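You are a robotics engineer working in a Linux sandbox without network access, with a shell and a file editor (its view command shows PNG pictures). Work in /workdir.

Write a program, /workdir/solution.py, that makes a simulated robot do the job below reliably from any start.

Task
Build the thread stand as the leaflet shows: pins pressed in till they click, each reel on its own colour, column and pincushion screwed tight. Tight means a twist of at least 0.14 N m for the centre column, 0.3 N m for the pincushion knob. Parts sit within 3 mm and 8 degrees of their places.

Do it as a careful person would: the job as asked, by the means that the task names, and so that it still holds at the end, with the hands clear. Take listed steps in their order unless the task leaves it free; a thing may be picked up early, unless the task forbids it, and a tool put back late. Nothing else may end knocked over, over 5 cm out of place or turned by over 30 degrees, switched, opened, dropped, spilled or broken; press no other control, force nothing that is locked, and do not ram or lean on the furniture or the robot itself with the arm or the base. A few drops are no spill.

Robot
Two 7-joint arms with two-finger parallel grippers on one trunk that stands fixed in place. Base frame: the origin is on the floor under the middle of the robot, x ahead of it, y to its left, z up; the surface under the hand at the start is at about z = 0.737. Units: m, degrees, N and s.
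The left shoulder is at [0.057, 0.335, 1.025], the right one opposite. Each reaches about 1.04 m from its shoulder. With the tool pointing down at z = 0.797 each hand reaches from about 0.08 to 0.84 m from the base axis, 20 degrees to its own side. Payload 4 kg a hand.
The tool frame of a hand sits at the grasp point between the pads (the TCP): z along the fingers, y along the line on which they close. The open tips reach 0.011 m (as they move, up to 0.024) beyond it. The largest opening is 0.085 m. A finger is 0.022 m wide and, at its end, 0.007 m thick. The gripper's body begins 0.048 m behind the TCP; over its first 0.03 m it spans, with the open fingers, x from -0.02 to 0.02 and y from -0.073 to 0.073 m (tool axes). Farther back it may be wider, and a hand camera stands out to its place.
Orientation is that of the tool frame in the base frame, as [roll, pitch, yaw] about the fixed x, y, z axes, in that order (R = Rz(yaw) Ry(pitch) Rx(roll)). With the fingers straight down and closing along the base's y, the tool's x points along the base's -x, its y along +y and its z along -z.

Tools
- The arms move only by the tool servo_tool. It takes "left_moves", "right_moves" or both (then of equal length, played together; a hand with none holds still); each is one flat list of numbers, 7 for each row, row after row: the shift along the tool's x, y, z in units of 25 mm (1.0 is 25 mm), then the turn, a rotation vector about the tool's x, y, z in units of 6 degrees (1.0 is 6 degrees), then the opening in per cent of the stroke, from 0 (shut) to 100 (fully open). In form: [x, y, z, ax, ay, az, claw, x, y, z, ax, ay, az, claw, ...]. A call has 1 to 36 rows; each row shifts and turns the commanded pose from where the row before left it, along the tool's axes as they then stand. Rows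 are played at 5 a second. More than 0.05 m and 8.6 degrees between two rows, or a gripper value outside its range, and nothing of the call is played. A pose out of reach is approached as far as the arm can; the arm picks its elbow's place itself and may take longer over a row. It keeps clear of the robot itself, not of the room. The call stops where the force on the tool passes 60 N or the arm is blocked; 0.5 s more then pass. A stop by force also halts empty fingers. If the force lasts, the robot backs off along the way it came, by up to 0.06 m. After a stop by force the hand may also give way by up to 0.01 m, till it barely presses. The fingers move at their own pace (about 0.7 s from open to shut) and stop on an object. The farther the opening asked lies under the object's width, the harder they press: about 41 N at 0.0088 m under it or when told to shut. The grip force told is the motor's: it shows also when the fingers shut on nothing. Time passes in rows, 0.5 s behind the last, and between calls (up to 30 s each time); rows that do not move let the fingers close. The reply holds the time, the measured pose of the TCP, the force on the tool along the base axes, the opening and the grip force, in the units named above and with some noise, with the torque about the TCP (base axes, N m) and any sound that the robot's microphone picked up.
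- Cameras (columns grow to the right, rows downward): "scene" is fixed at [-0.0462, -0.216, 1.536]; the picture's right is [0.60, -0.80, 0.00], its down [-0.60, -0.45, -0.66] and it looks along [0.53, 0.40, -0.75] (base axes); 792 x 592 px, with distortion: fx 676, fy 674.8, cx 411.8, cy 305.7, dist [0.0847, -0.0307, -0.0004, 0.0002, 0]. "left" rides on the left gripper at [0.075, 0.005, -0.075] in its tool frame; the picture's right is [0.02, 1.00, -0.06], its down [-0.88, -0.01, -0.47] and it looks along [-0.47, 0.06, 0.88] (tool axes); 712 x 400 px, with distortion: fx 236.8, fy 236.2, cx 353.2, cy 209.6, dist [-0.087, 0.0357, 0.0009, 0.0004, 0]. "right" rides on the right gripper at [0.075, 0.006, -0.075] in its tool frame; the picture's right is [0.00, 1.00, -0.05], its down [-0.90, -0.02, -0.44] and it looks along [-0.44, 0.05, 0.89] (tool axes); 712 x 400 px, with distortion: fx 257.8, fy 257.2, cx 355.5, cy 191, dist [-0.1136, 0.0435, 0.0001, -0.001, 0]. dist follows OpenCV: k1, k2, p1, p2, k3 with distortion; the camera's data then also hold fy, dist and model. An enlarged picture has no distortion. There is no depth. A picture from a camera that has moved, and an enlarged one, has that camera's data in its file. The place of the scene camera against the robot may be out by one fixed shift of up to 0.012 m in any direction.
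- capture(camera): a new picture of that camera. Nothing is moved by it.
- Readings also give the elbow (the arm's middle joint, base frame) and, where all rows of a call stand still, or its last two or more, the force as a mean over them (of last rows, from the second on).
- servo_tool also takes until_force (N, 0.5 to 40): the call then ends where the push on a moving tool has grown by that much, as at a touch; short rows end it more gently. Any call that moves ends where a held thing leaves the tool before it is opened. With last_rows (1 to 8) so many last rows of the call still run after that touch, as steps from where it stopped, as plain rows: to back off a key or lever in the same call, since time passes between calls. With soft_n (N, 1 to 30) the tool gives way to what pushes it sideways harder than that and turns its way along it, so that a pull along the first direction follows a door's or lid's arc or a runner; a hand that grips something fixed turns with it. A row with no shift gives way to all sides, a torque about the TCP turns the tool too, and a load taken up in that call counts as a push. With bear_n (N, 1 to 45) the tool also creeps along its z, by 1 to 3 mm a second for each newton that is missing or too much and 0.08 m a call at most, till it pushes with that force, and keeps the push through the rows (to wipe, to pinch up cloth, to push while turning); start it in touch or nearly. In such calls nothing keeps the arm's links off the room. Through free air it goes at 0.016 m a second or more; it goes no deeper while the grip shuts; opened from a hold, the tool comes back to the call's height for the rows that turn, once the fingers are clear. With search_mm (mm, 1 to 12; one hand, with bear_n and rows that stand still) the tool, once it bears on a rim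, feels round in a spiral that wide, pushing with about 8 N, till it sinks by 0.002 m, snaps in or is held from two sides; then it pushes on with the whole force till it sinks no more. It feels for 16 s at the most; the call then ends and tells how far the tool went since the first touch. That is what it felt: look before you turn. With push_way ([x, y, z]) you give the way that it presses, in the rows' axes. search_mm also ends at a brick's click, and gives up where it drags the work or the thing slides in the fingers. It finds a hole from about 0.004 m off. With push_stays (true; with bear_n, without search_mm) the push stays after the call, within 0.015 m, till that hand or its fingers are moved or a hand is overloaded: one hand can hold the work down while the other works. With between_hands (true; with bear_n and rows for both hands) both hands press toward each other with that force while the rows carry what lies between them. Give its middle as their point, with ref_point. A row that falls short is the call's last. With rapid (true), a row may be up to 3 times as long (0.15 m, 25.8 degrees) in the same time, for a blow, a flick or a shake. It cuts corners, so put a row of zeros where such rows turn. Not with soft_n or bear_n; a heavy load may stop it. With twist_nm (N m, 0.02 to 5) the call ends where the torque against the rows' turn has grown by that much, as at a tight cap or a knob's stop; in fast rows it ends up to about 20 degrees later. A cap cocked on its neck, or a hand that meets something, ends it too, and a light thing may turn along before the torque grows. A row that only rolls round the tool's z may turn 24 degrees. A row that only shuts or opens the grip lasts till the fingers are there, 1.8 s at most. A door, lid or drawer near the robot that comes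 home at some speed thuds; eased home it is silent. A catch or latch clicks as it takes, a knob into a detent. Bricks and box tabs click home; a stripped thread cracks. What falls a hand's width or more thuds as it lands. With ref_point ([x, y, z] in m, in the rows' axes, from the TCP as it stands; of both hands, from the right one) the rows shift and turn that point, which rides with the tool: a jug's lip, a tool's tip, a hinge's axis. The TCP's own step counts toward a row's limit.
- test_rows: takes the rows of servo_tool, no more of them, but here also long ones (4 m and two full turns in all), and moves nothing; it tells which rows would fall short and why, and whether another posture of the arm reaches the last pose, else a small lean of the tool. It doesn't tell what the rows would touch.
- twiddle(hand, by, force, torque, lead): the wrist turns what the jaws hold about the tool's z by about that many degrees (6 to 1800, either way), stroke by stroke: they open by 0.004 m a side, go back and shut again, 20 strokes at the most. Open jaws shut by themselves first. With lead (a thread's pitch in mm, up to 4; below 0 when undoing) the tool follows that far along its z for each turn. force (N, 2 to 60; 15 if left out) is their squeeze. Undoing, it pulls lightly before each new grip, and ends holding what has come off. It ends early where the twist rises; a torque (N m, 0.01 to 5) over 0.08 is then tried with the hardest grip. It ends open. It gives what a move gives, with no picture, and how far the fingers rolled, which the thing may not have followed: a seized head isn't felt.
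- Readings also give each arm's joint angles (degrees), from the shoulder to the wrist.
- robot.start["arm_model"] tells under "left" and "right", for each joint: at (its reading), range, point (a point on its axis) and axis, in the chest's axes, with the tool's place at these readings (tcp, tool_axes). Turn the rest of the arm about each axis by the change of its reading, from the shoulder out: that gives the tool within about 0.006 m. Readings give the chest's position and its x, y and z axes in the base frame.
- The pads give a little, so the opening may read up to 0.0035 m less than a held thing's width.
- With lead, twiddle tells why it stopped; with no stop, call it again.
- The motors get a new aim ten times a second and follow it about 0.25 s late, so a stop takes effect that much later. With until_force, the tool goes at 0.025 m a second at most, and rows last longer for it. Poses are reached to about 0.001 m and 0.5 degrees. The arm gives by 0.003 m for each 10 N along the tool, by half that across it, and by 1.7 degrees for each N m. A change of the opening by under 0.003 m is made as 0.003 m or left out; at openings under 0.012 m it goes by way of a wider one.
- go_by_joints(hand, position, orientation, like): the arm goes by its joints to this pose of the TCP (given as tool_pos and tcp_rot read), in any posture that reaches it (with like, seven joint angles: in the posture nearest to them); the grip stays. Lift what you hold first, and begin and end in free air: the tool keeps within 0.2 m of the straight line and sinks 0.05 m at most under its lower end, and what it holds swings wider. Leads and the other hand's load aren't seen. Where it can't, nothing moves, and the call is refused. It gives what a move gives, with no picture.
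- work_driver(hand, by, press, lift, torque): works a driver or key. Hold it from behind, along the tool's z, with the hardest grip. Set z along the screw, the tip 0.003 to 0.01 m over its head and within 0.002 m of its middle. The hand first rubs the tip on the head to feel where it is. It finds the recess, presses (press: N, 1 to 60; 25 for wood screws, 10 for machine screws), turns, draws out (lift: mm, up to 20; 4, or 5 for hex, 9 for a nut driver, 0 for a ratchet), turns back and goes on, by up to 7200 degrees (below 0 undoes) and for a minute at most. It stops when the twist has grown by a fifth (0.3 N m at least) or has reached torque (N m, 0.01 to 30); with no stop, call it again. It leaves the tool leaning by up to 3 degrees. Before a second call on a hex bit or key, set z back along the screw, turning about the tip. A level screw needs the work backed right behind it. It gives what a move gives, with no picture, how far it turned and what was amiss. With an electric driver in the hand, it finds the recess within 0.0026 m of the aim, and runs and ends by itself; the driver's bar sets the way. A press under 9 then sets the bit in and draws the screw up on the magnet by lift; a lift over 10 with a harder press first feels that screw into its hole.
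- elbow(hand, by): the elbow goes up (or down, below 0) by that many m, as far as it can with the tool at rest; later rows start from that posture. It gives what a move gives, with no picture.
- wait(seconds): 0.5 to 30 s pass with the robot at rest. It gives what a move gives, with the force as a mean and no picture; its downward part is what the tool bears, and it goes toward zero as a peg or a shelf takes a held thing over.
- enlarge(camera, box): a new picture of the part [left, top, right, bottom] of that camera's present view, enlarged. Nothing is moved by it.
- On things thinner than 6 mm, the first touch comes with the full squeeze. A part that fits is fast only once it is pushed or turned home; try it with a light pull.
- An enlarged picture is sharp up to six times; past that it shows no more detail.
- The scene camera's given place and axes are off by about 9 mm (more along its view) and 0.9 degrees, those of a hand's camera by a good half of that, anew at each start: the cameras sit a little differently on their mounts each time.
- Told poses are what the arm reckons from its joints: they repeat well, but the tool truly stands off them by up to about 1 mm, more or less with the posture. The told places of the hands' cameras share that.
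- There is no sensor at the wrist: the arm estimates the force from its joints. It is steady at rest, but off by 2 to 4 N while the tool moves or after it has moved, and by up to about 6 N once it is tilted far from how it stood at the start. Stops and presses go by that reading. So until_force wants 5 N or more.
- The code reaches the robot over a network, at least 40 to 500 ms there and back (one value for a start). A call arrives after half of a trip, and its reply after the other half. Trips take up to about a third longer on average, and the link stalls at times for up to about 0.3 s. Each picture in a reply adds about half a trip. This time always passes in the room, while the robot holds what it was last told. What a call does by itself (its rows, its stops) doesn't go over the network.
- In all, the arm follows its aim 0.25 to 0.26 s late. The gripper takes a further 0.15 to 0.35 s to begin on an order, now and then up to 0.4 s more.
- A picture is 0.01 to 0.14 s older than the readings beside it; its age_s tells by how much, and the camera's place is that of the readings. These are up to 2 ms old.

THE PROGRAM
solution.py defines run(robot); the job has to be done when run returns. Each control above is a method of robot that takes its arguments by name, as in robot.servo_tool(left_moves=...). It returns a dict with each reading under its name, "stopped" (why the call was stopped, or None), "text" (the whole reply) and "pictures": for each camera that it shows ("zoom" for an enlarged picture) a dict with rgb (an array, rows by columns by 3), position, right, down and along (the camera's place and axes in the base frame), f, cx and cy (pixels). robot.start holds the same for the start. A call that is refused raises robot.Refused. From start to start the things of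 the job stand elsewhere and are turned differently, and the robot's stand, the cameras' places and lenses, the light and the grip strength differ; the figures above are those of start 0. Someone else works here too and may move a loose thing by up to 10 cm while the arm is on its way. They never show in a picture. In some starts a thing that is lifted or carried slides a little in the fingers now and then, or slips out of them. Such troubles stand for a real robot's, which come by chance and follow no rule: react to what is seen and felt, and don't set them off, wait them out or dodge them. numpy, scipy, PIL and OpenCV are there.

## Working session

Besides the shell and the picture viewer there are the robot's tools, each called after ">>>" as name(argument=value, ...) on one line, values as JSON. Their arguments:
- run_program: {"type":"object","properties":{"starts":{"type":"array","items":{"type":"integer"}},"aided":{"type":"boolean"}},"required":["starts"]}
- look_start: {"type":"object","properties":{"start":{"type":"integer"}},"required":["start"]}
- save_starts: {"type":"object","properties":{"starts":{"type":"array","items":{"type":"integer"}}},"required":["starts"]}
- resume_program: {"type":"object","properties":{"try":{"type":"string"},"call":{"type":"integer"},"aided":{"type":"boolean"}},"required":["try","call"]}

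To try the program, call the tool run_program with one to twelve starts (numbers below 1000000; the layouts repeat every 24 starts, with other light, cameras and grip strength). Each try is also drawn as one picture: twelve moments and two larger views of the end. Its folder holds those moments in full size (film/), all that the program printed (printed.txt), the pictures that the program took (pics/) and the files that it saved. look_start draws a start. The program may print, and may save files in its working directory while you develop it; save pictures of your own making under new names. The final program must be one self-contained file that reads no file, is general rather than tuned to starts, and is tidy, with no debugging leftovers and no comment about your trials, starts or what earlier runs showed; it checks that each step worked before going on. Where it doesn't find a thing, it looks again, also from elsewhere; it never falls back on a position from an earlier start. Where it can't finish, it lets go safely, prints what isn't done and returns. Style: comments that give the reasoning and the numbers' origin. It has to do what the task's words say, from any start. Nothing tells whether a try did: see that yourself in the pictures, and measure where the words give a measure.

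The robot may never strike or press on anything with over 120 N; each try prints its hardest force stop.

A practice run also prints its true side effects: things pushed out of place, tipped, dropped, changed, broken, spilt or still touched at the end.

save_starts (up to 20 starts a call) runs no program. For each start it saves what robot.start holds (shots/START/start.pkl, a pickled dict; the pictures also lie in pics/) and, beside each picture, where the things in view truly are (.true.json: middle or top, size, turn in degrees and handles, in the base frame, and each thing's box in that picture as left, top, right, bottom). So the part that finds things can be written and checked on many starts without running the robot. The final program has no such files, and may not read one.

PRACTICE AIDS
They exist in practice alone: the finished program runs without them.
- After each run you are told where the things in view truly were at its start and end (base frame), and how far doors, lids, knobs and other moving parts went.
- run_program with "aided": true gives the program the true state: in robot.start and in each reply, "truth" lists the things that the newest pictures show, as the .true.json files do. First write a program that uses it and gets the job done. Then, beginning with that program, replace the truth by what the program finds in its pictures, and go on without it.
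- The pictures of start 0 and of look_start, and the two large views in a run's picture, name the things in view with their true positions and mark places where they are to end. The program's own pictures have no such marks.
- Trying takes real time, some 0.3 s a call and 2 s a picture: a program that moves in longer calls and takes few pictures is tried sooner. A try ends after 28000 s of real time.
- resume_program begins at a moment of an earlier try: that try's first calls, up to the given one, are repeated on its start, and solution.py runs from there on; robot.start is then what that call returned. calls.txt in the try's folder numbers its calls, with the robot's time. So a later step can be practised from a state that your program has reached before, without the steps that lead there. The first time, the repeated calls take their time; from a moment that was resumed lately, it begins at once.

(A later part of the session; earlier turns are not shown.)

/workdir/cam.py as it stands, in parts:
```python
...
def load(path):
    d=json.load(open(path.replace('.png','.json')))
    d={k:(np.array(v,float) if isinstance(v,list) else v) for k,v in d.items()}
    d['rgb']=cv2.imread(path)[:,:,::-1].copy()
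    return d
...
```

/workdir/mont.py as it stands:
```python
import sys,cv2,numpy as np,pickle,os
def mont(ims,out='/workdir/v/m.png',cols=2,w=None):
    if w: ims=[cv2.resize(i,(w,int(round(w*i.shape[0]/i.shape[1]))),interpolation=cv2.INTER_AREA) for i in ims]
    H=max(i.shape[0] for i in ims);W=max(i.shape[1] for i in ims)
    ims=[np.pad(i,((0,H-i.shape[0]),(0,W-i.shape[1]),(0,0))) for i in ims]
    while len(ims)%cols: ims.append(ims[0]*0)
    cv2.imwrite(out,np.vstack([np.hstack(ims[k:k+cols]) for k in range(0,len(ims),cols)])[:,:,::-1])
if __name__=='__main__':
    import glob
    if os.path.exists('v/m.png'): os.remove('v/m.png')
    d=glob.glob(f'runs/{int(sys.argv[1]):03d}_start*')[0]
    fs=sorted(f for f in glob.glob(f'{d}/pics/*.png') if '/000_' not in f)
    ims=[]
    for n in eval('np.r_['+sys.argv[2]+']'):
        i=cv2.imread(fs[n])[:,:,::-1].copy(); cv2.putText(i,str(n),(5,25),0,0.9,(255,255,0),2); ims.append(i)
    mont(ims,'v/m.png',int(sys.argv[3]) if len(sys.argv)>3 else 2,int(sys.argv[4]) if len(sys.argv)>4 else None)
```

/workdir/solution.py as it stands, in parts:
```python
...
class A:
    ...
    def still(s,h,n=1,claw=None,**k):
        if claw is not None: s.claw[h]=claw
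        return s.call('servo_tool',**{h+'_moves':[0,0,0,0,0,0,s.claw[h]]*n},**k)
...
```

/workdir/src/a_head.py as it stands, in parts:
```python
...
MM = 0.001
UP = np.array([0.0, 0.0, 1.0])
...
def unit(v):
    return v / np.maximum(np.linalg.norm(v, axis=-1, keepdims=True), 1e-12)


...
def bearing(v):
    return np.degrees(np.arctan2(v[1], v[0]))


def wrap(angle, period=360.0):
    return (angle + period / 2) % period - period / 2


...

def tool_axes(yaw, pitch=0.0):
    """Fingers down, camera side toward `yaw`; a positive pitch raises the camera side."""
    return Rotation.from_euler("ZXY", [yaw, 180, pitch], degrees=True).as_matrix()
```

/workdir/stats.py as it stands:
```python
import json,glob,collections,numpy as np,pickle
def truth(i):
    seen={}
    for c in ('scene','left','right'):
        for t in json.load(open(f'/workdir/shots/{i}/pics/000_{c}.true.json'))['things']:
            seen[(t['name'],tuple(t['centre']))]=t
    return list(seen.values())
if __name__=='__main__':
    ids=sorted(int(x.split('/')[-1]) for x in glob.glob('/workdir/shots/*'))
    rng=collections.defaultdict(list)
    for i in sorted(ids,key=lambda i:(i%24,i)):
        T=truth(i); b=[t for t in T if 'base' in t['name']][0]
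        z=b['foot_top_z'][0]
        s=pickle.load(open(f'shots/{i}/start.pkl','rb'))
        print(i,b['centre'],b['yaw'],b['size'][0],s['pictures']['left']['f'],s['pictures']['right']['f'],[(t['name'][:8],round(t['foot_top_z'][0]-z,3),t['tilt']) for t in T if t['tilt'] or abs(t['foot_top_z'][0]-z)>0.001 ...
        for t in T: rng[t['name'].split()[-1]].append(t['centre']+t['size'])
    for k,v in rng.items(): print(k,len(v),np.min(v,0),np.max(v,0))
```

View /workdir/v/m.png

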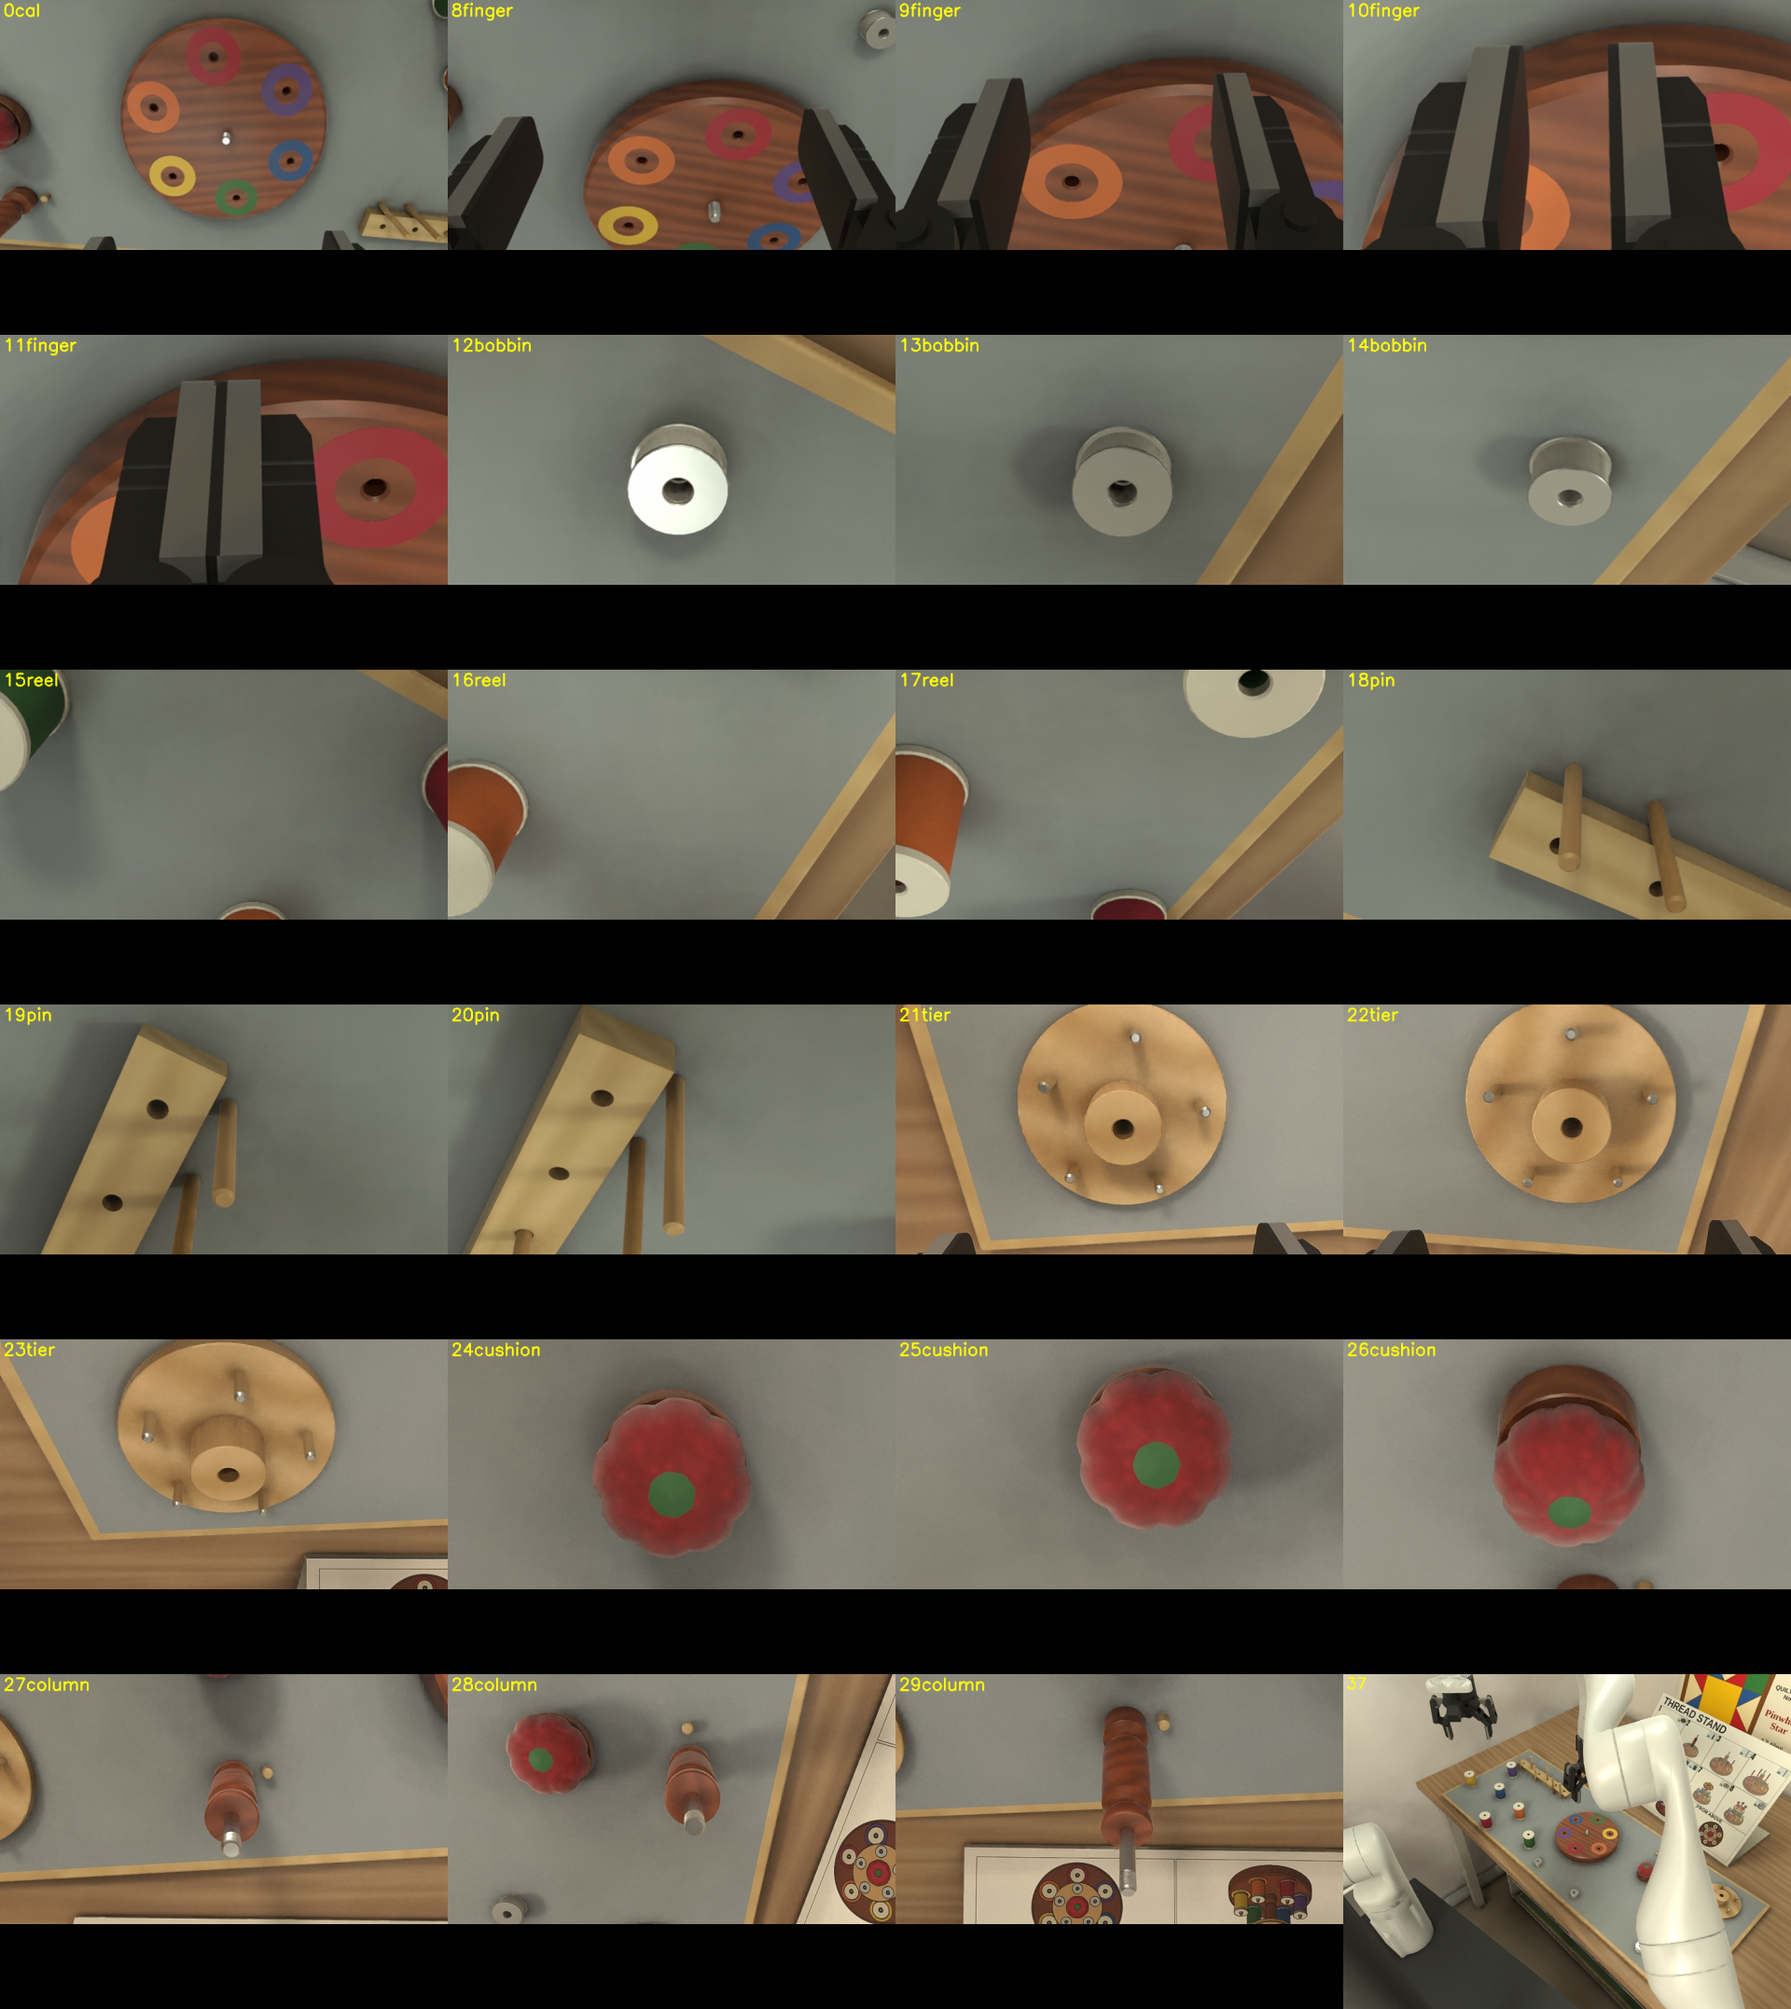

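View /workdir/v/m2.png

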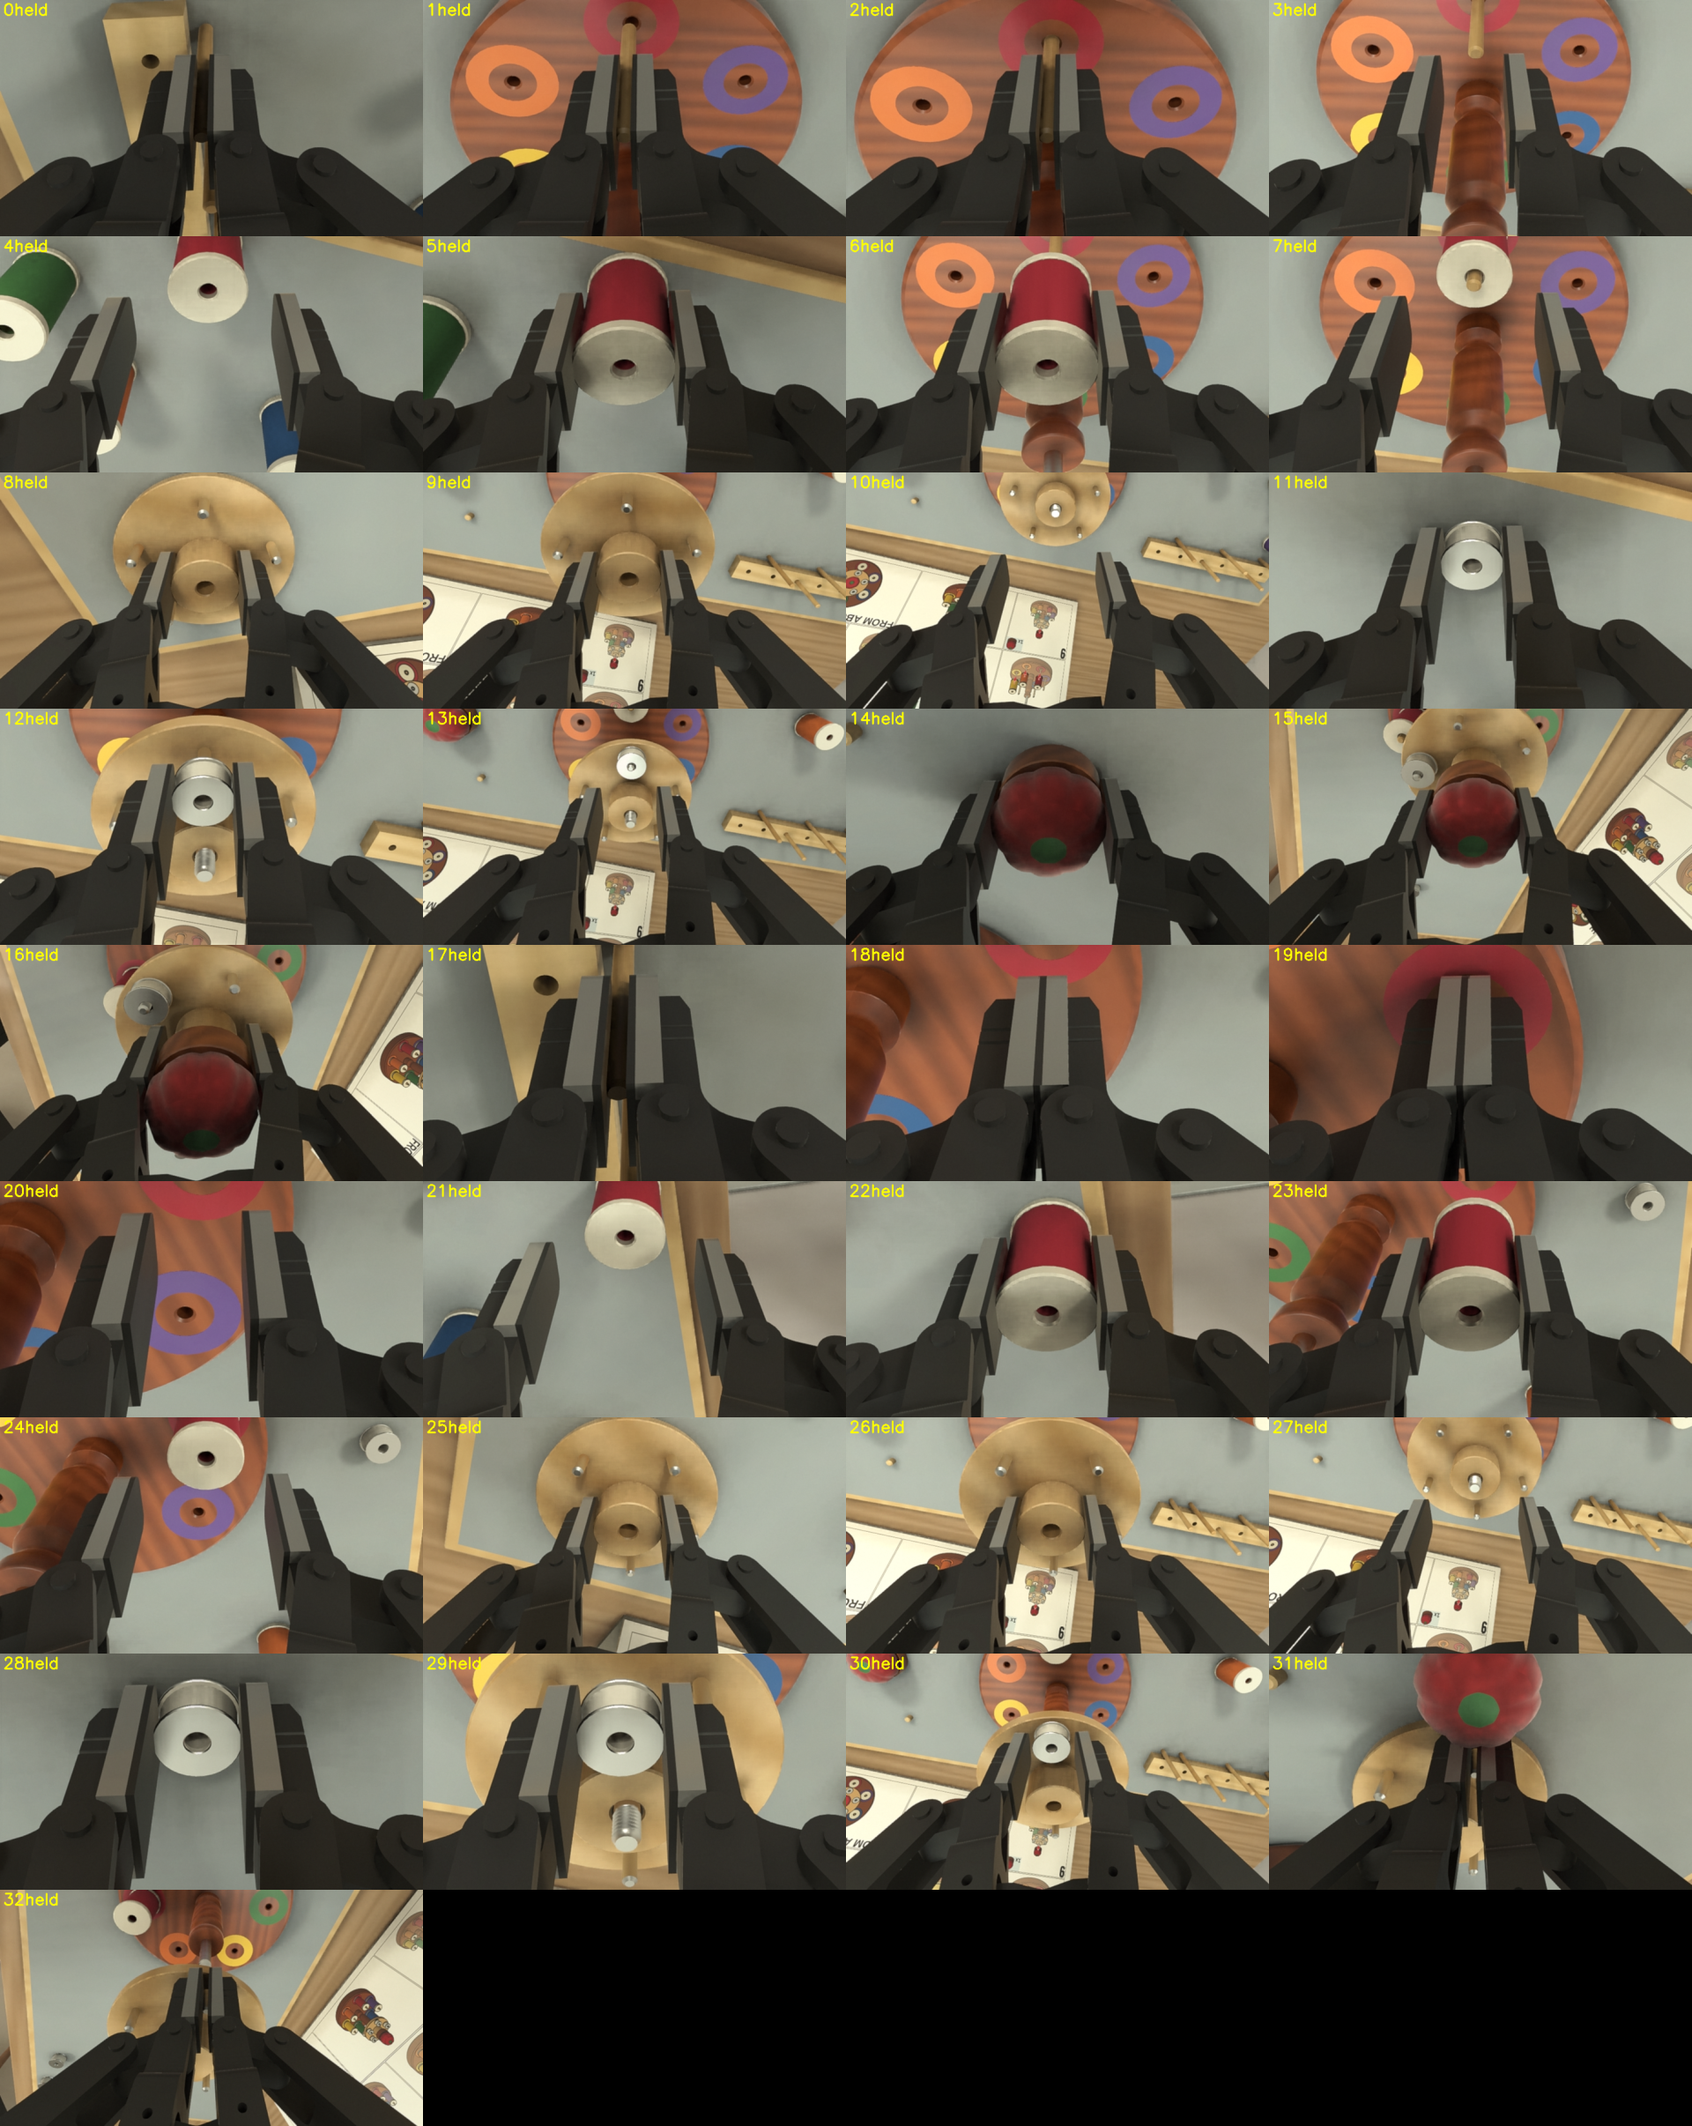

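```bash
cd /workdir && python3 -c "
import pickle,numpy as np,cv2
from stats import truth
from mont import mont
ims=[]
for i in range(24):
    s=pickle.load(open(f'shots/{i}/start.pkl','rb')); T=truth(i)
    b=[t for t in T if 'base' in t['name']][0]['centre']
    dl=lambda c:np.hypot(c[0]-.057,c[1]-.335); dr=lambda c:np.hypot(c[0]-.057,c[1]+.335)
    pins=[t for t in T if 'pin' in t['name'] and 'spool' in t['name']]
    print(i,np.round(s['left_tool_pos'],2),np.round(s['right_tool_pos'],2),round(s['left_joint angles'][6]),round(s['right_joint angles'][6]),s['arm_model']['right']['axis'][6][2],'base',b[:2],'L %.2f R %.2f'%(dl(b),dr(b)),'near %.2f far %.2f'%(min(min(dl(t['centre']),dr(t['centre'])) for t in T),max(min(dl(t['centre']),dr(t['centre'])) for t in T)))
    if i in (1,2,4,6,8,9,10,13,15,17,20,22):
        im=np.array(s['pictures']['scene']['rgb']).copy(); cv2.putText(im,str(i),(5,45),0,1.6,(255,255,0),3); ims.append(im)
mont(ims,'v/m.png',4,440)
import cv2; print(cv2.__version__)
"
```

```text
0 [0.49 0.31 1.01] [ 0.53 -0.1   1.  ] 155 141 1.0 base [0.538, 0.195] L 0.50 R 0.72 near 0.34 far 0.61
1 [0.53 0.34 1.  ] [ 0.45 -0.08  1.05] -156 140 1.0 base [0.362, 0.042] L 0.42 R 0.48 near 0.23 far 0.48
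2 [0.49 0.51 1.07] [0.38 0.   0.99] -145 133 1.0 base [0.493, 0.222] L 0.45 R 0.71 near 0.29 far 0.54
3 [0.45 0.49 1.09] [0.38 0.02 1.08] -148 132 1.0 base [0.462, 0.291] L 0.41 R 0.75 near 0.23 far 0.55
4 [0.48 0.25 1.  ] [ 0.5  -0.21  1.01] 160 139 1.0 base [0.441, 0.064] L 0.47 R 0.55 near 0.22 far 0.49
5 [0.52 0.35 1.01] [ 0.52 -0.15  1.  ] 149 143 1.0 base [0.569, 0.125] L 0.55 R 0.69 near 0.36 far 0.65
6 [0.46 0.29 1.03] [ 0.42 -0.18  1.1 ] 142 143 1.0 base [0.594, 0.084] L 0.59 R 0.68 near 0.36 far 0.64
7 [0.54 0.08 1.02] [ 0.47 -0.43  1.04] 142 -144 1.0 base [0.351, -0.114] L 0.54 R 0.37 near 0.23 far 0.50
8 [0.51 0.2  1.03] [ 0.52 -0.15  1.02] 145 144 1.0 base [0.59, 0.058] L 0.60 R 0.66 near 0.29 far 0.66
9 [0.5  0.2  1.01] [ 0.43 -0.15  1.05] 146 140 1.0 base [0.391, 0.025] L 0.46 R 0.49 near 0.23 far 0.48
10 [0.53 0.13 1.01] [ 0.46 -0.29  1.1 ] 141 150 1.0 base [0.4, -0.008] L 0.49 R 0.47 near 0.21 far 0.53
11 [0.44 0.31 1.08] [ 0.44 -0.13  1.05] 130 139 1.0 base [0.401, 0.088] L 0.42 R 0.55 near 0.23 far 0.53
12 [0.54 0.04 1.08] [ 0.47 -0.4   1.07] 144 -145 1.0 base [0.474, -0.074] L 0.58 R 0.49 near 0.26 far 0.56
13 [0.49 0.45 1.05] [ 0.53 -0.11  1.02] -154 142 1.0 base [0.525, 0.182] L 0.49 R 0.70 near 0.30 far 0.59
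14 [0.53 0.11 1.  ] [ 0.55 -0.3   0.99] 144 146 1.0 base [0.432, -0.002] L 0.50 R 0.50 near 0.25 far 0.52
15 [0.45 0.3  1.09] [ 0.38 -0.01  1.09] 130 135 1.0 base [0.532, 0.171] L 0.50 R 0.69 near 0.29 far 0.57
16 [0.47 0.28 1.07] [ 0.44 -0.14  1.1 ] 150 143 1.0 base [0.577, 0.198] L 0.54 R 0.74 near 0.34 far 0.62
17 [0.49 0.31 1.  ] [ 0.45 -0.09  1.03] 155 138 1.0 base [0.485, 0.149] L 0.47 R 0.65 near 0.26 far 0.54
18 [0.52 0.16 1.03] [ 0.51 -0.19  1.  ] 142 143 1.0 base [0.392, 0.075] L 0.42 R 0.53 near 0.24 far 0.54
19 [0.48 0.26 1.09] [ 0.43 -0.17  1.07] 142 145 1.0 base [0.452, 0.05] L 0.49 R 0.55 near 0.22 far 0.51
20 [0.46 0.28 1.04] [ 0.45 -0.1   1.07] 153 142 1.0 base [0.444, 0.102] L 0.45 R 0.58 near 0.25 far 0.49
21 [0.49 0.24 1.06] [ 0.44 -0.14  1.09] 136 144 1.0 base [0.452, 0.032] L 0.50 R 0.54 near 0.18 far 0.51
22 [0.48 0.26 1.09] [ 0.51 -0.18  1.01] 141 142 1.0 base [0.558, 0.137] L 0.54 R 0.69 near 0.38 far 0.62
23 [0.47 0.28 1.02] [ 0.49 -0.23  1.  ] 141 135 1.0 base [0.57, 0.031] L 0.60 R 0.63 near 0.27 far 0.61
4.12.0
```

View /workdir/v/m.png

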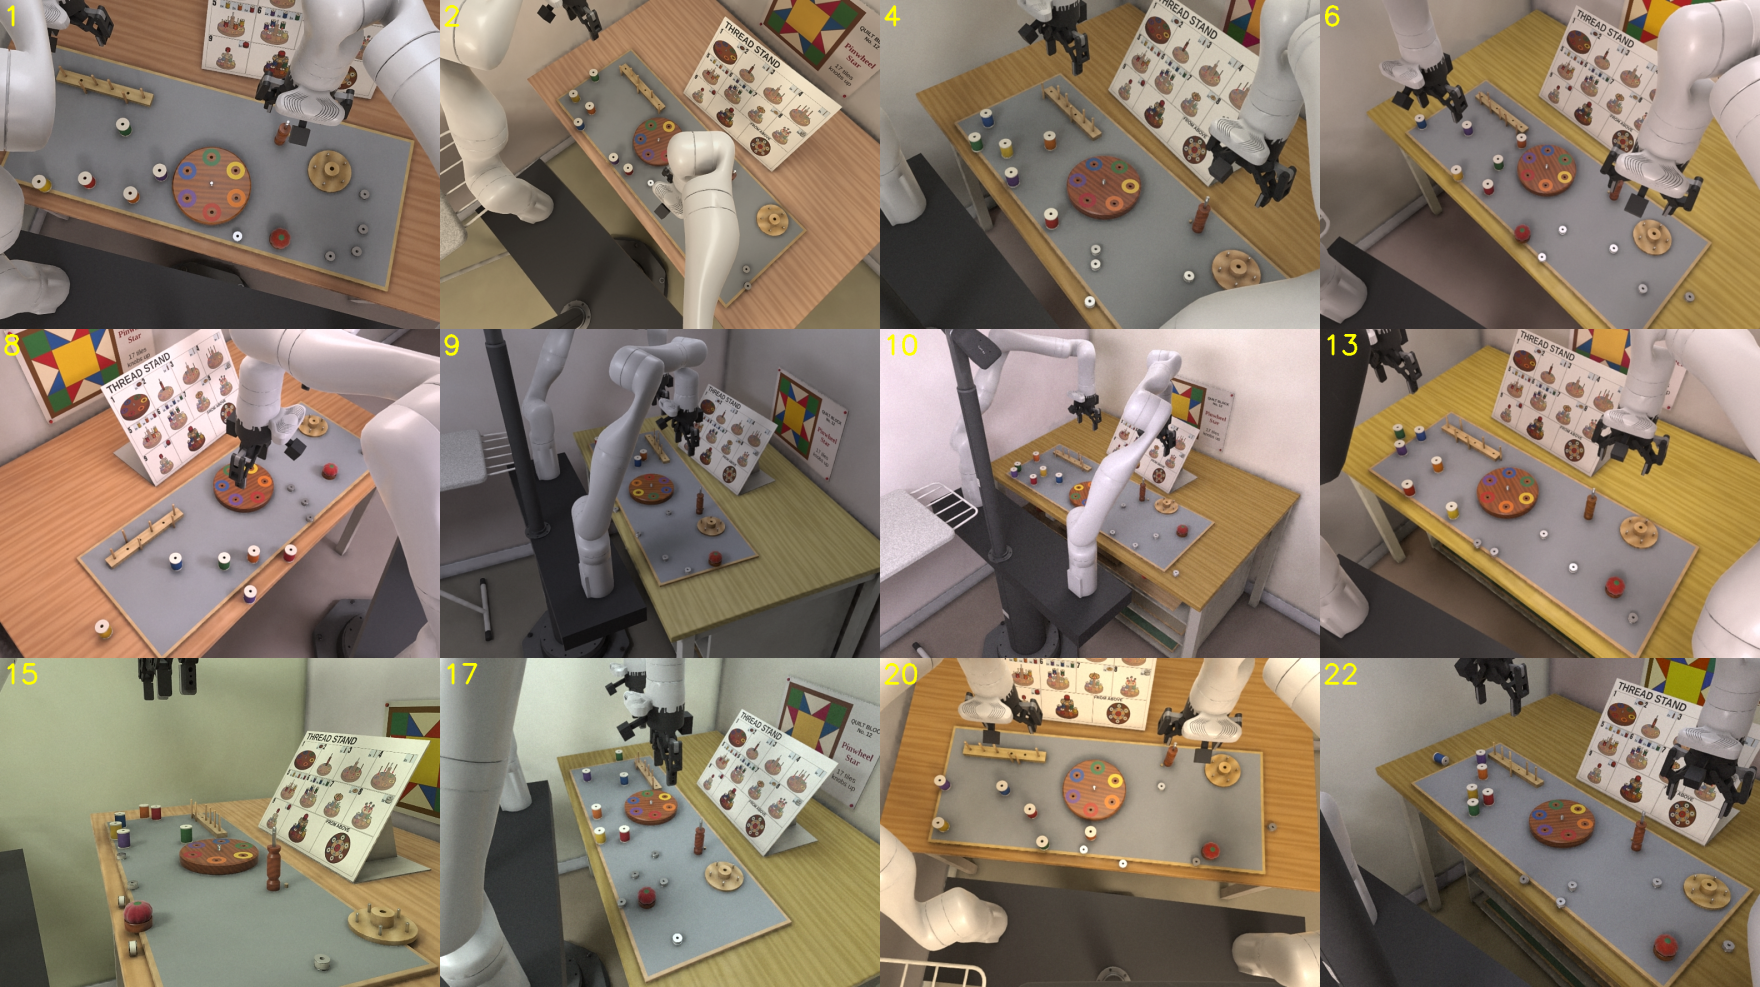

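```bash
cd /workdir && df -h . | tail -1 && cat > src/b_hand.py <<'EOF'
# ---------------------------------------------------------------- the hand's bulk

WIDEST = 0.085


def tip_reach(gap):
    """How far the tips reach past the TCP. They swing on 57.5 mm links: 11 mm open, 24 shut."""
    return np.sqrt(0.0575 ** 2 - (gap / 2 - 0.0057) ** 2) - 0.033


def finger_boxes(gap):
    """Pad, finger and links of both sides, each as (low, high) corners in the tool frame."""
    side, tip = gap / 2 / MM, tip_reach(gap) / MM
    one = np.array([[(-11, side, tip - 38), (11, side + 8, tip)],
                    [(-14, side + 6, tip - 45), (14, side + 14, tip - 10)],
                    [(-20, side, -50), (20, side + 33, tip - 37)]]) * MM
    return np.concatenate([one, np.sort(one * [1, -1, 1], axis=1)])


BODY_BOXES = np.array([[(-20, -73, -78), (20, 73, -48)],        # knuckles
                       [(-38, -73, -140), (38, 73, -70)],       # palm
                       [(40, -30, -130), (108, 30, -60)],       # camera
                       [(-75, -50, -190), (75, 50, -140)],      # flange
                       [(-55, -55, -360), (55, 55, -190)]]) * MM  # wrist


def corners(boxes):
    return np.array([list(itertools.product(*box.T)) for box in boxes])


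def box_distance(points, boxes):
    """The least distance from any point to any box; below 0 inside."""
    least = np.inf
    for low, high in boxes:
        out = np.maximum(low - points, points - high)
        gaps = np.linalg.norm(np.maximum(out, 0), axis=1) + np.minimum(out.max(1), 0)
        least = min(least, gaps.min(initial=np.inf))
    return least


EOF
cat > src/c_arm.py <<'EOF'
# ---------------------------------------------------------------- the arms

class Arm:
    """One arm with its camera. Rows are relative, so the commanded pose is tracked as `aim`."""

    GIVE = 0.0003       # m for each N along the tool

    def __init__(self, robot, side):
        self.robot, self.side = robot, side
        self.outward = 1 if side == "left" else -1
        self.read(robot.start)
        model = robot.start["arm_model"][side]
        joints = np.array(model["point"])
        self.shoulder = joints[1] + robot.start["chest position"]
        self.upper, self.fore, self.hand = np.linalg.norm(
            np.diff([joints[1], joints[3], joints[5], model["tcp"]], axis=0), axis=1)
        self.roll_sense = np.sign(model["axis"][6][2])
        self.aim, self.aim_axes, self.opening = self.position, self.axes, WIDEST
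        self.lens = robot.start["pictures"][side]
        self.mount = (self.lens["position"] - self.position) @ self.axes
        self.mount_axes = self.axes.T @ camera_axes(self.lens)
        self.mount_error = np.zeros(6)

    def read(self, reply):
        def reading(name):
            return np.array(reply[f"{self.side}_{name}"], float)

        self.position, self.force, self.torque = map(reading, ("tool_pos", "wrist_force", "torque"))
        self.axes = Rotation.from_euler("xyz", reading("tcp_rot"), degrees=True).as_matrix()
        self.gap, self.joints = float(reading("finger_gap")), reading("joint angles")
        self.elbow = reading("elbow")
        self.stopped, self.heard = reply["stopped"] or "", str(reply.get("heard") or "")

    def reaches(self, position, yaw, pitch=0.0):
        """Whether the pose lies well within the joints' ranges, with the elbow up."""
        axes = tool_axes(yaw, pitch)
        to_wrist = position - self.hand * axes[:, 2] - self.shoulder
        span = np.linalg.norm(to_wrist)
        if not 0.262 < span < self.upper + self.fore - 0.025:   # the elbow folds to 0.245 m
            return False
        hinge = unit(np.cross(UP, to_wrist))
        at_wrist = np.arccos((span ** 2 + self.fore ** 2 - self.upper ** 2) / (2 * span * self.fore))
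        forearm = Rotation.from_rotvec(hinge * at_wrist).apply(to_wrist / span) @ axes
        return forearm[2] > np.cos(np.radians(105)) and abs(bearing(forearm)) < 162

    def unwound(self, yaw, position, roll=0.0):
        """That yaw among its equals at which the last joint stands nearest to `roll`."""
        middle = bearing(position - self.shoulder) + self.roll_sense * roll
        return middle + wrap(yaw - middle)

    def attitude(self):
        """Yaw, pitch and sideways lean of the aim."""
        yaw, lean, pitch = Rotation.from_matrix(self.aim_axes * [1, -1, -1]).as_euler("ZXY", degrees=True)
        return np.array([self.unwound(yaw, self.aim, self.joints[6]), -pitch, lean])

    def play(self, poses, **options):
        """Sends the poses as rows, at the present opening. True if nothing stopped them."""
        for first in range(0, len(poses), 36):
            rows = []
            for position, axes in poses[first:first + 36]:
                turn = Rotation.from_matrix(self.aim_axes.T @ axes).as_rotvec(degrees=True)
                rows += [*((position - self.aim) @ self.aim_axes / 0.025), *(turn / 6), 100 * self.opening / WIDEST]
                self.aim, self.aim_axes = position, axes
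            self.read(self.robot.servo_tool(**{f"{self.side}_moves": [float(x) for x in rows]}, **options))
            if self.stopped:
                self.follow(1.0)
                return False
        return True

    def follow(self, share):
        """Draws the aim toward the measured pose; the next move then makes up the difference."""
        turn = Rotation.from_matrix(self.aim_axes.T @ self.axes).as_rotvec()
        self.aim = self.aim + share * (self.position - self.aim)
        self.aim_axes = self.aim_axes @ Rotation.from_rotvec(share * turn).as_matrix()

    def go(self, position, yaw=None, pitch=None, stride=0.04, **options):
        """Moves in a straight line, by `stride` a row at most. True if nothing stopped it."""
        start, before = self.aim, self.attitude()
        after = np.array([before[0] if yaw is None else self.unwound(yaw, position),
                          before[1] if pitch is None else pitch, 0.0])
        rows = max(np.linalg.norm(position - start) / stride, np.linalg.norm(after - before) / 8.3)
        # Half steps at both ends spare a held part the jerk; the last row stands still.
        steps = np.r_[0.5, np.ones(int(rows)), 0.5, 0.0]
        poses = [(start + t * (position - start), tool_axes(*(before + t * (after - before))))
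                 for t in np.cumsum(steps) / steps.sum()]
        if not self.play(poses, **options):
            return False
        # Moves land with a steady bias of some tenths of a mm and as much scatter: average it.
        self.follow(0.5 if np.linalg.norm(self.position - self.aim) < 1.5 * MM else 1.0)
        return True

    def open_to(self, gap):
        self.opening = float(np.clip(gap, 0, WIDEST))
        self.play([(self.aim, self.aim_axes)] * 2)

    def look(self, point, radius):
        """An enlarged picture that shows `radius` round the point, as far as the camera sees it."""
        lens = self.lens
        ray = ((point - self.position) @ self.axes - self.mount) @ self.mount_axes
        flat = ray[:2] / ray[2]
        square = min(flat @ flat, 2.0)
        middle = [lens["cx"], lens["cy"]] + lens["f"] * flat * np.polyval([*lens["dist"][1::-1], 1], square)
        size = np.array(lens["rgb"].shape[1::-1])
        half = size * np.clip(lens["f"] * radius / ray[2] / size[1], 1 / 12, 1 / 2)
        middle = np.clip(middle, half, size - half)
        box = [int(round(x)) for x in (*(middle - half), *(middle + half))]
        return View(self, self.robot.enlarge(camera=self.side, box=box)["pictures"]["zoom"])


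EOF
cat > src/d_view.py <<'EOF'
# ---------------------------------------------------------------- pictures

def camera_axes(picture):
    return Rotation.from_matrix(np.stack([picture[k] for k in ("right", "down", "along")], 1)).as_matrix()


def sample(image, pixels):
    """The image at these (column, row) places, a 2-D array of them; 0 outside."""
    return cv2.remap(image, np.ascontiguousarray(pixels, np.float32), None, cv2.INTER_LINEAR)


def table_grid(z, step):
    """Points at height z over all that the arms can reach of the table."""
    x, y = np.meshgrid(np.arange(0.1, 0.92, step), np.arange(-0.8, 0.9, step), indexing="ij")
    return np.stack([x, y, np.full_like(x, z)], -1)


class View:
    """An enlarged picture of a hand's camera, which is a plain pinhole picture."""

    def __init__(self, arm, picture):
        self.arm, self.tcp, self.tool, self.gap = arm, arm.position, arm.axes, arm.gap
        self.rgb = np.ascontiguousarray(picture["rgb"], np.uint8)
        self.f = picture["f"]
        self.centre = np.array([picture["cx"], picture["cy"]]) - 0.5    # counted from pixel middles
        self.told_eye, self.told_axes = np.array(picture["position"]), camera_axes(picture)
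        self.correct()

    def pose(self, error):
        """The camera's place and axes if its mount is off by `error` (mm and degrees)."""
        return (self.told_eye + self.told_axes @ error[:3] * MM,
                self.told_axes @ Rotation.from_rotvec(error[3:], degrees=True).as_matrix())

    def correct(self):
        """Takes on the arm's calibration and marks the pixels that the fingers leave free."""
        self.eye, self.axes = self.pose(self.arm.mount_error)
        self.free = np.ones(self.rgb.shape[:2], np.uint8)
        for box in corners(finger_boxes(self.gap)):
            hull = cv2.convexHull(self.project(self.tcp + box @ self.tool.T).astype(np.int32))
            cv2.fillConvexPoly(self.free, hull, 0)

    def project(self, points):
        rays = (points - self.eye) @ self.axes
        return rays[..., :2] / np.maximum(rays[..., 2:], 1e-3) * self.f + self.centre

    def shows(self, points):
        return sample(self.free, self.project(points)[None])[0] > 0

    def pixel_size(self, point):
        return float((point - self.eye) @ self.axes[:, 2] / self.f)

    def plan(self, grid):
        """The picture laid out on a grid of points, and which of them it shows."""
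        pixels = self.project(grid)
        return sample(self.rgb, pixels), sample(self.free, pixels)


EOF
cat > dev_tail.py <<'EOF'


# ======== development only ========
import pickle as _pk, time as _time, traceback as _tb


class _Rec:
    def __init__(s, robot):
        s._r = robot; s.start = robot.start; s.Refused = robot.Refused; s.n = 0
        s._f = open('rec.pkl', 'wb'); _pk.dump(('start', {}, robot.start), s._f)

    def __getattr__(s, name):
        def call(**k):
            try:
                r = getattr(s._r, name)(**k)
            except s.Refused as e:
                _pk.dump((name, k, str(e)), s._f); s._f.flush(); raise
            s.n += 1
            c = dict(r); c['pictures'] = {n: {a: b for a, b in p.items() if a != 'rgb'} for n, p in (r.get('pictures') or {}).items()}
            _pk.dump((name, k, c), s._f); s._f.flush()
            return r
        return call


_run = run


def run(robot):
    t = _time.time(); c = _time.process_time()
    try:
        _run(_Rec(robot))
    except Exception:
        print(_tb.format_exc()[-900:])
    print('real %.0f cpu %.0f' % (_time.time() - t, _time.process_time() - c))
EOF
cat > build.py <<'EOF'
import sys,glob
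src=''.join(open(f).read() for f in sorted(glob.glob('/workdir/src/*.py'))).rstrip()+'\n'
open('/workdir/lib.py','w').write(src)
if len(sys.argv)>1:
    if sys.argv[1]!='final':
        if sys.argv[1]!='dev': src+='\n\n'+open(sys.argv[1]).read()
        src+=open('/workdir/dev_tail.py').read()
    open('/workdir/solution.py','w').write(src)
EOF
cat > replay.py <<'EOF'
import pickle,glob,cv2,numpy as np
np.set_printoptions(precision=4,suppress=True,linewidth=170)
def folder(run,start='*'): return sorted(glob.glob(f'/workdir/runs/{int(run):03d}_start{start}'))[0]
def records(d):
    out=[]
    with open(d+'/rec.pkl','rb') as f:
        while True:
            try: out.append(pickle.load(f))
            except Exception: return out
class Diverged(BaseException): pass
class Replay:
    class Refused(Exception): pass
    def __init__(s,d):
        s.d=d; s.R=records(d); s.start=s.R[0][2]; s.n=0
        fs=sorted(glob.glob(d+'/pics/*.png'),key=lambda f:int(f.split('/')[-1].split('_')[0]))
        idx=[i for i,r in enumerate(s.R) if i and isinstance(r[2],dict) and r[2]['pictures']]
        s.files=dict(zip(idx,fs[len(fs)-len(idx):]))
    def reply(s,i):
        r=dict(s.R[i][2])
        r['pictures']={n:dict(p,rgb=cv2.imread(s.files[i])[:,:,::-1].copy()) for n,p in r['pictures'].items()}
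        return r
    def __getattr__(s,name):
        def call(**k):
            s.n+=1
            if s.n>=len(s.R) or s.R[s.n][0]!=name: raise Diverged(f'call {s.n}: {name} vs {s.R[s.n][0] if s.n<len(s.R) else None}')
            if isinstance(s.R[s.n][2],str): raise s.Refused(s.R[s.n][2])
            return s.reply(s.n)
        return call
    def views(s,lib,lo=0,hi=10**9):
        arms={h:lib.Arm(s,h) for h in ('left','right')}; out=[]
        for i,(name,k,r) in enumerate(s.R[:hi]):
            if isinstance(r,str): continue
            if 'left_tool_pos' in r:
                for a in arms.values(): a.read(r)
            if name=='enlarge' and i>=lo:
                v=lib.View(arms[k['camera']],s.reply(i)['pictures']['zoom']); v.n=i; v.truth=r.get('truth'); out.append(v)
        return arms,out
EOF
cat > e1.py <<'EOF'
def run(robot):
    arms=[Arm(robot,h) for h in ('left','right')]
    for a in arms[::-1]:
        a.go(np.array([0.24,0.45*a.outward,1.05]),-100*a.outward,0); print(a.side,a.position,a.joints,a.elbow)
    for a in arms:
        o=a.outward
        for x,y,yaw,pitch in ((0.40,0.30,-160,15),(0.42,0.22,-90,0),(0.40,0.05,-175,15)):
            p=np.array([x,y*o,1.06]); print(a.reaches(p,yaw*o,pitch),end=' ')
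            a.go(p,yaw*o,pitch); print(a.position-p,a.attitude(),a.joints)
            a.look(a.position+a.axes@[0,0,0.3],0.3)
        a.go(np.array([0.24,0.45*a.outward,1.05]),-100*a.outward,0)
    print(robot.enlarge(camera='left',box=[200,100,400,300])['pictures']['zoom']['rgb'].shape)
    r=robot.test_rows(left_moves=[0,0,40,0,0,0,100]); print({k:v for k,v in r.items() if k!='truth'})
    r=robot.test_rows(left_moves=[0,0,1,0,0,0,100]); print({k:v for k,v in r.items() if k!='truth'})
EOF
python3 - <<'EOF'
import re
s=open('src/a_head.py').read()
s=s[:s.index('def tool_axes')]+'''def tool_axes(yaw, pitch=0.0, lean=0.0):
    """Fingers down, camera side toward `yaw`; a positive pitch raises the camera side."""
    return Rotation.from_euler("ZXY", [yaw, lean, -pitch], degrees=True).as_matrix() * [1, -1, -1]


'''
open('src/a_head.py','w').write(s)
EOF
python3 build.py e1.py && python3 -c "
import lib,numpy as np
from scipy.spatial.transform import Rotation
print(np.abs(lib.tool_axes(30,20)-Rotation.from_euler('ZXY',[30,180,20],degrees=True).as_matrix()).max(), lib.tool_axes(0,20))"
```

```text
/dev/vda        252G  1.9G   80G   3% /
1.249000902703301e-16 [[ 0.93969262  0.          0.34202014]
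 [ 0.         -1.          0.        ]
 [ 0.34202014 -0.         -0.93969262]]
```

>>> run_program(starts=[7], aided=true)

```text
start 7: the program ran to its end; ended at 36 s after 19 calls; force stops 0; side effects: none; picture: runs/013_start7/film.png
truly, at the start (base frame, m): thread stand base middle [0.351, -0.114, 0.766], turned -111.0 degrees; red cotton reel middle [0.269, 0.185, 0.769], turned -90.0 degrees; orange cotton reel middle [0.414, 0.332, 0.769], turned 15.0 degrees; yellow cotton reel middle [0.345, 0.21, 0.769], turned -167.0 degrees; green cotton reel middle [0.398, 0.071, 0.769], turned -114.0 degrees; blue cotton reel middle [0.359, 0.151, 0.769], turned -96.0 degrees; purple cotton reel middle [0.442, 0.177, 0.769], turned 148.0 degrees; wound bobbin middle [0.324, -0.315, 0.754], turned 116.0 degrees; wound bobbin middle [0.473, -0.262, 0.754], turned 124.0 degrees; wound bobbin middle [0.444, -0.552, 0.746], turned 135.0 degrees; wound bobbin middle [0.281, -0.292, 0.754], turned -60.0 degrees; wound bobbin middle [0.301, -0.472, 0.754], turned 16.0 degrees; bobbin tier middle [0.534, -0.383, 0.762], turned 105.0 degrees; spool pin middle [0.506, 0.109, 0.778], turned -85.0 degrees; spool pin middle [0.504, 0.147, 0.778], turned -38.0 degrees; spool pin middle [0.501, 0.185, 0.778], turned -161.0 degrees
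truly, at the end (base frame, m): thread stand base middle [0.351, -0.114, 0.766], turned -111.0 degrees; red cotton reel middle [0.269, 0.185, 0.769], turned -90.0 degrees; orange cotton reel middle [0.414, 0.332, 0.769], turned 15.0 degrees; yellow cotton reel middle [0.345, 0.21, 0.769], turned -167.0 degrees; green cotton reel middle [0.398, 0.071, 0.769], turned -114.0 degrees; blue cotton reel middle [0.359, 0.151, 0.769], turned -96.0 degrees; purple cotton reel middle [0.442, 0.177, 0.769], turned 148.0 degrees; wound bobbin middle [0.324, -0.315, 0.754], turned 116.0 degrees; wound bobbin middle [0.473, -0.262, 0.754], turned 124.0 degrees; wound bobbin middle [0.444, -0.552, 0.746], turned 135.0 degrees; wound bobbin middle [0.281, -0.292, 0.754], turned -60.0 degrees; wound bobbin middle [0.301, -0.472, 0.754], turned 16.0 degrees; bobbin tier middle [0.534, -0.383, 0.762], turned 105.0 degrees; spool pin middle [0.506, 0.109, 0.778], turned -85.0 degrees; spool pin middle [0.504, 0.147, 0.778], turned -38.0 degrees; spool pin middle [0.501, 0.185, 0.778], turned -161.0 degrees
right [ 0.2403 -0.4506  1.0509] [ 40.9 -25.8  47.9 117.1  18.8  81.5 101.3] [-0.071  -0.4531  1.4059]
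left [0.2395 0.4501 1.0497] [-28.6 -12.3   4.2 116.4   0.9  75.9 132.7] [-0.021   0.2919  1.4361]
True [4.e-04 5.e-04 1.e-04] [-1.59875882e+02  1.50001483e+01 -9.65925222e-02] [ -8.2  15.7 -11.1  87.8  -2.7  90.7 157.2]
True [ 5.e-04 -2.e-04  1.e-04] [-9.00000654e+01  5.00000190e-02 -4.99999619e-02] [ 9.5 10.  -8.6 92.9  1.4 77.2 71.7]
True [ 0.0003 -0.0001 -0.0005] [-1.75062751e+02  1.48499843e+01 -4.82813336e-02] [ 17.2  29.3 -27.8  70.3   2.4  93.4 132. ]
True [-0.0003  0.0007  0.0005] [1.60138823e+02 1.49999226e+01 1.44888949e-01] [130.  -30.9 102.3  89.7  19.2  94.1 131.2]
True [-0.0005  0.0004  0.0004] [ 9.00000654e+01 -5.00000190e-02 -4.99999619e-02] [146.5 -14.6 119.7  94.9  13.   78.   61.3]
True [ 0.0008 -0.0002 -0.0002] [ 1.74886996e+02  1.50499633e+01 -4.83229573e-02] [175.5 -42.5 105.6  72.5  26.6  98.3 111.1]
(398, 712, 3)
{'stopped': None, 'text': 'left hand would fall short: row 1 (row 1: joint 4 at its end (1 is at the shoulder); short by 0.751 m and 0.0 degrees; no clear posture reaches the last pose from here)', 'left hand would fall short': 'row 1 (row 1: joint 4 at its end (1 is at the shoulder); short by 0.751 m and 0.0 degrees; no clear posture reaches the last pose from here)', 'pictures': {}}
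{'stopped': None, 'text': 'every row is in reach', 'every row is in reach': '', 'pictures': {}}
real 25 cpu 0
```

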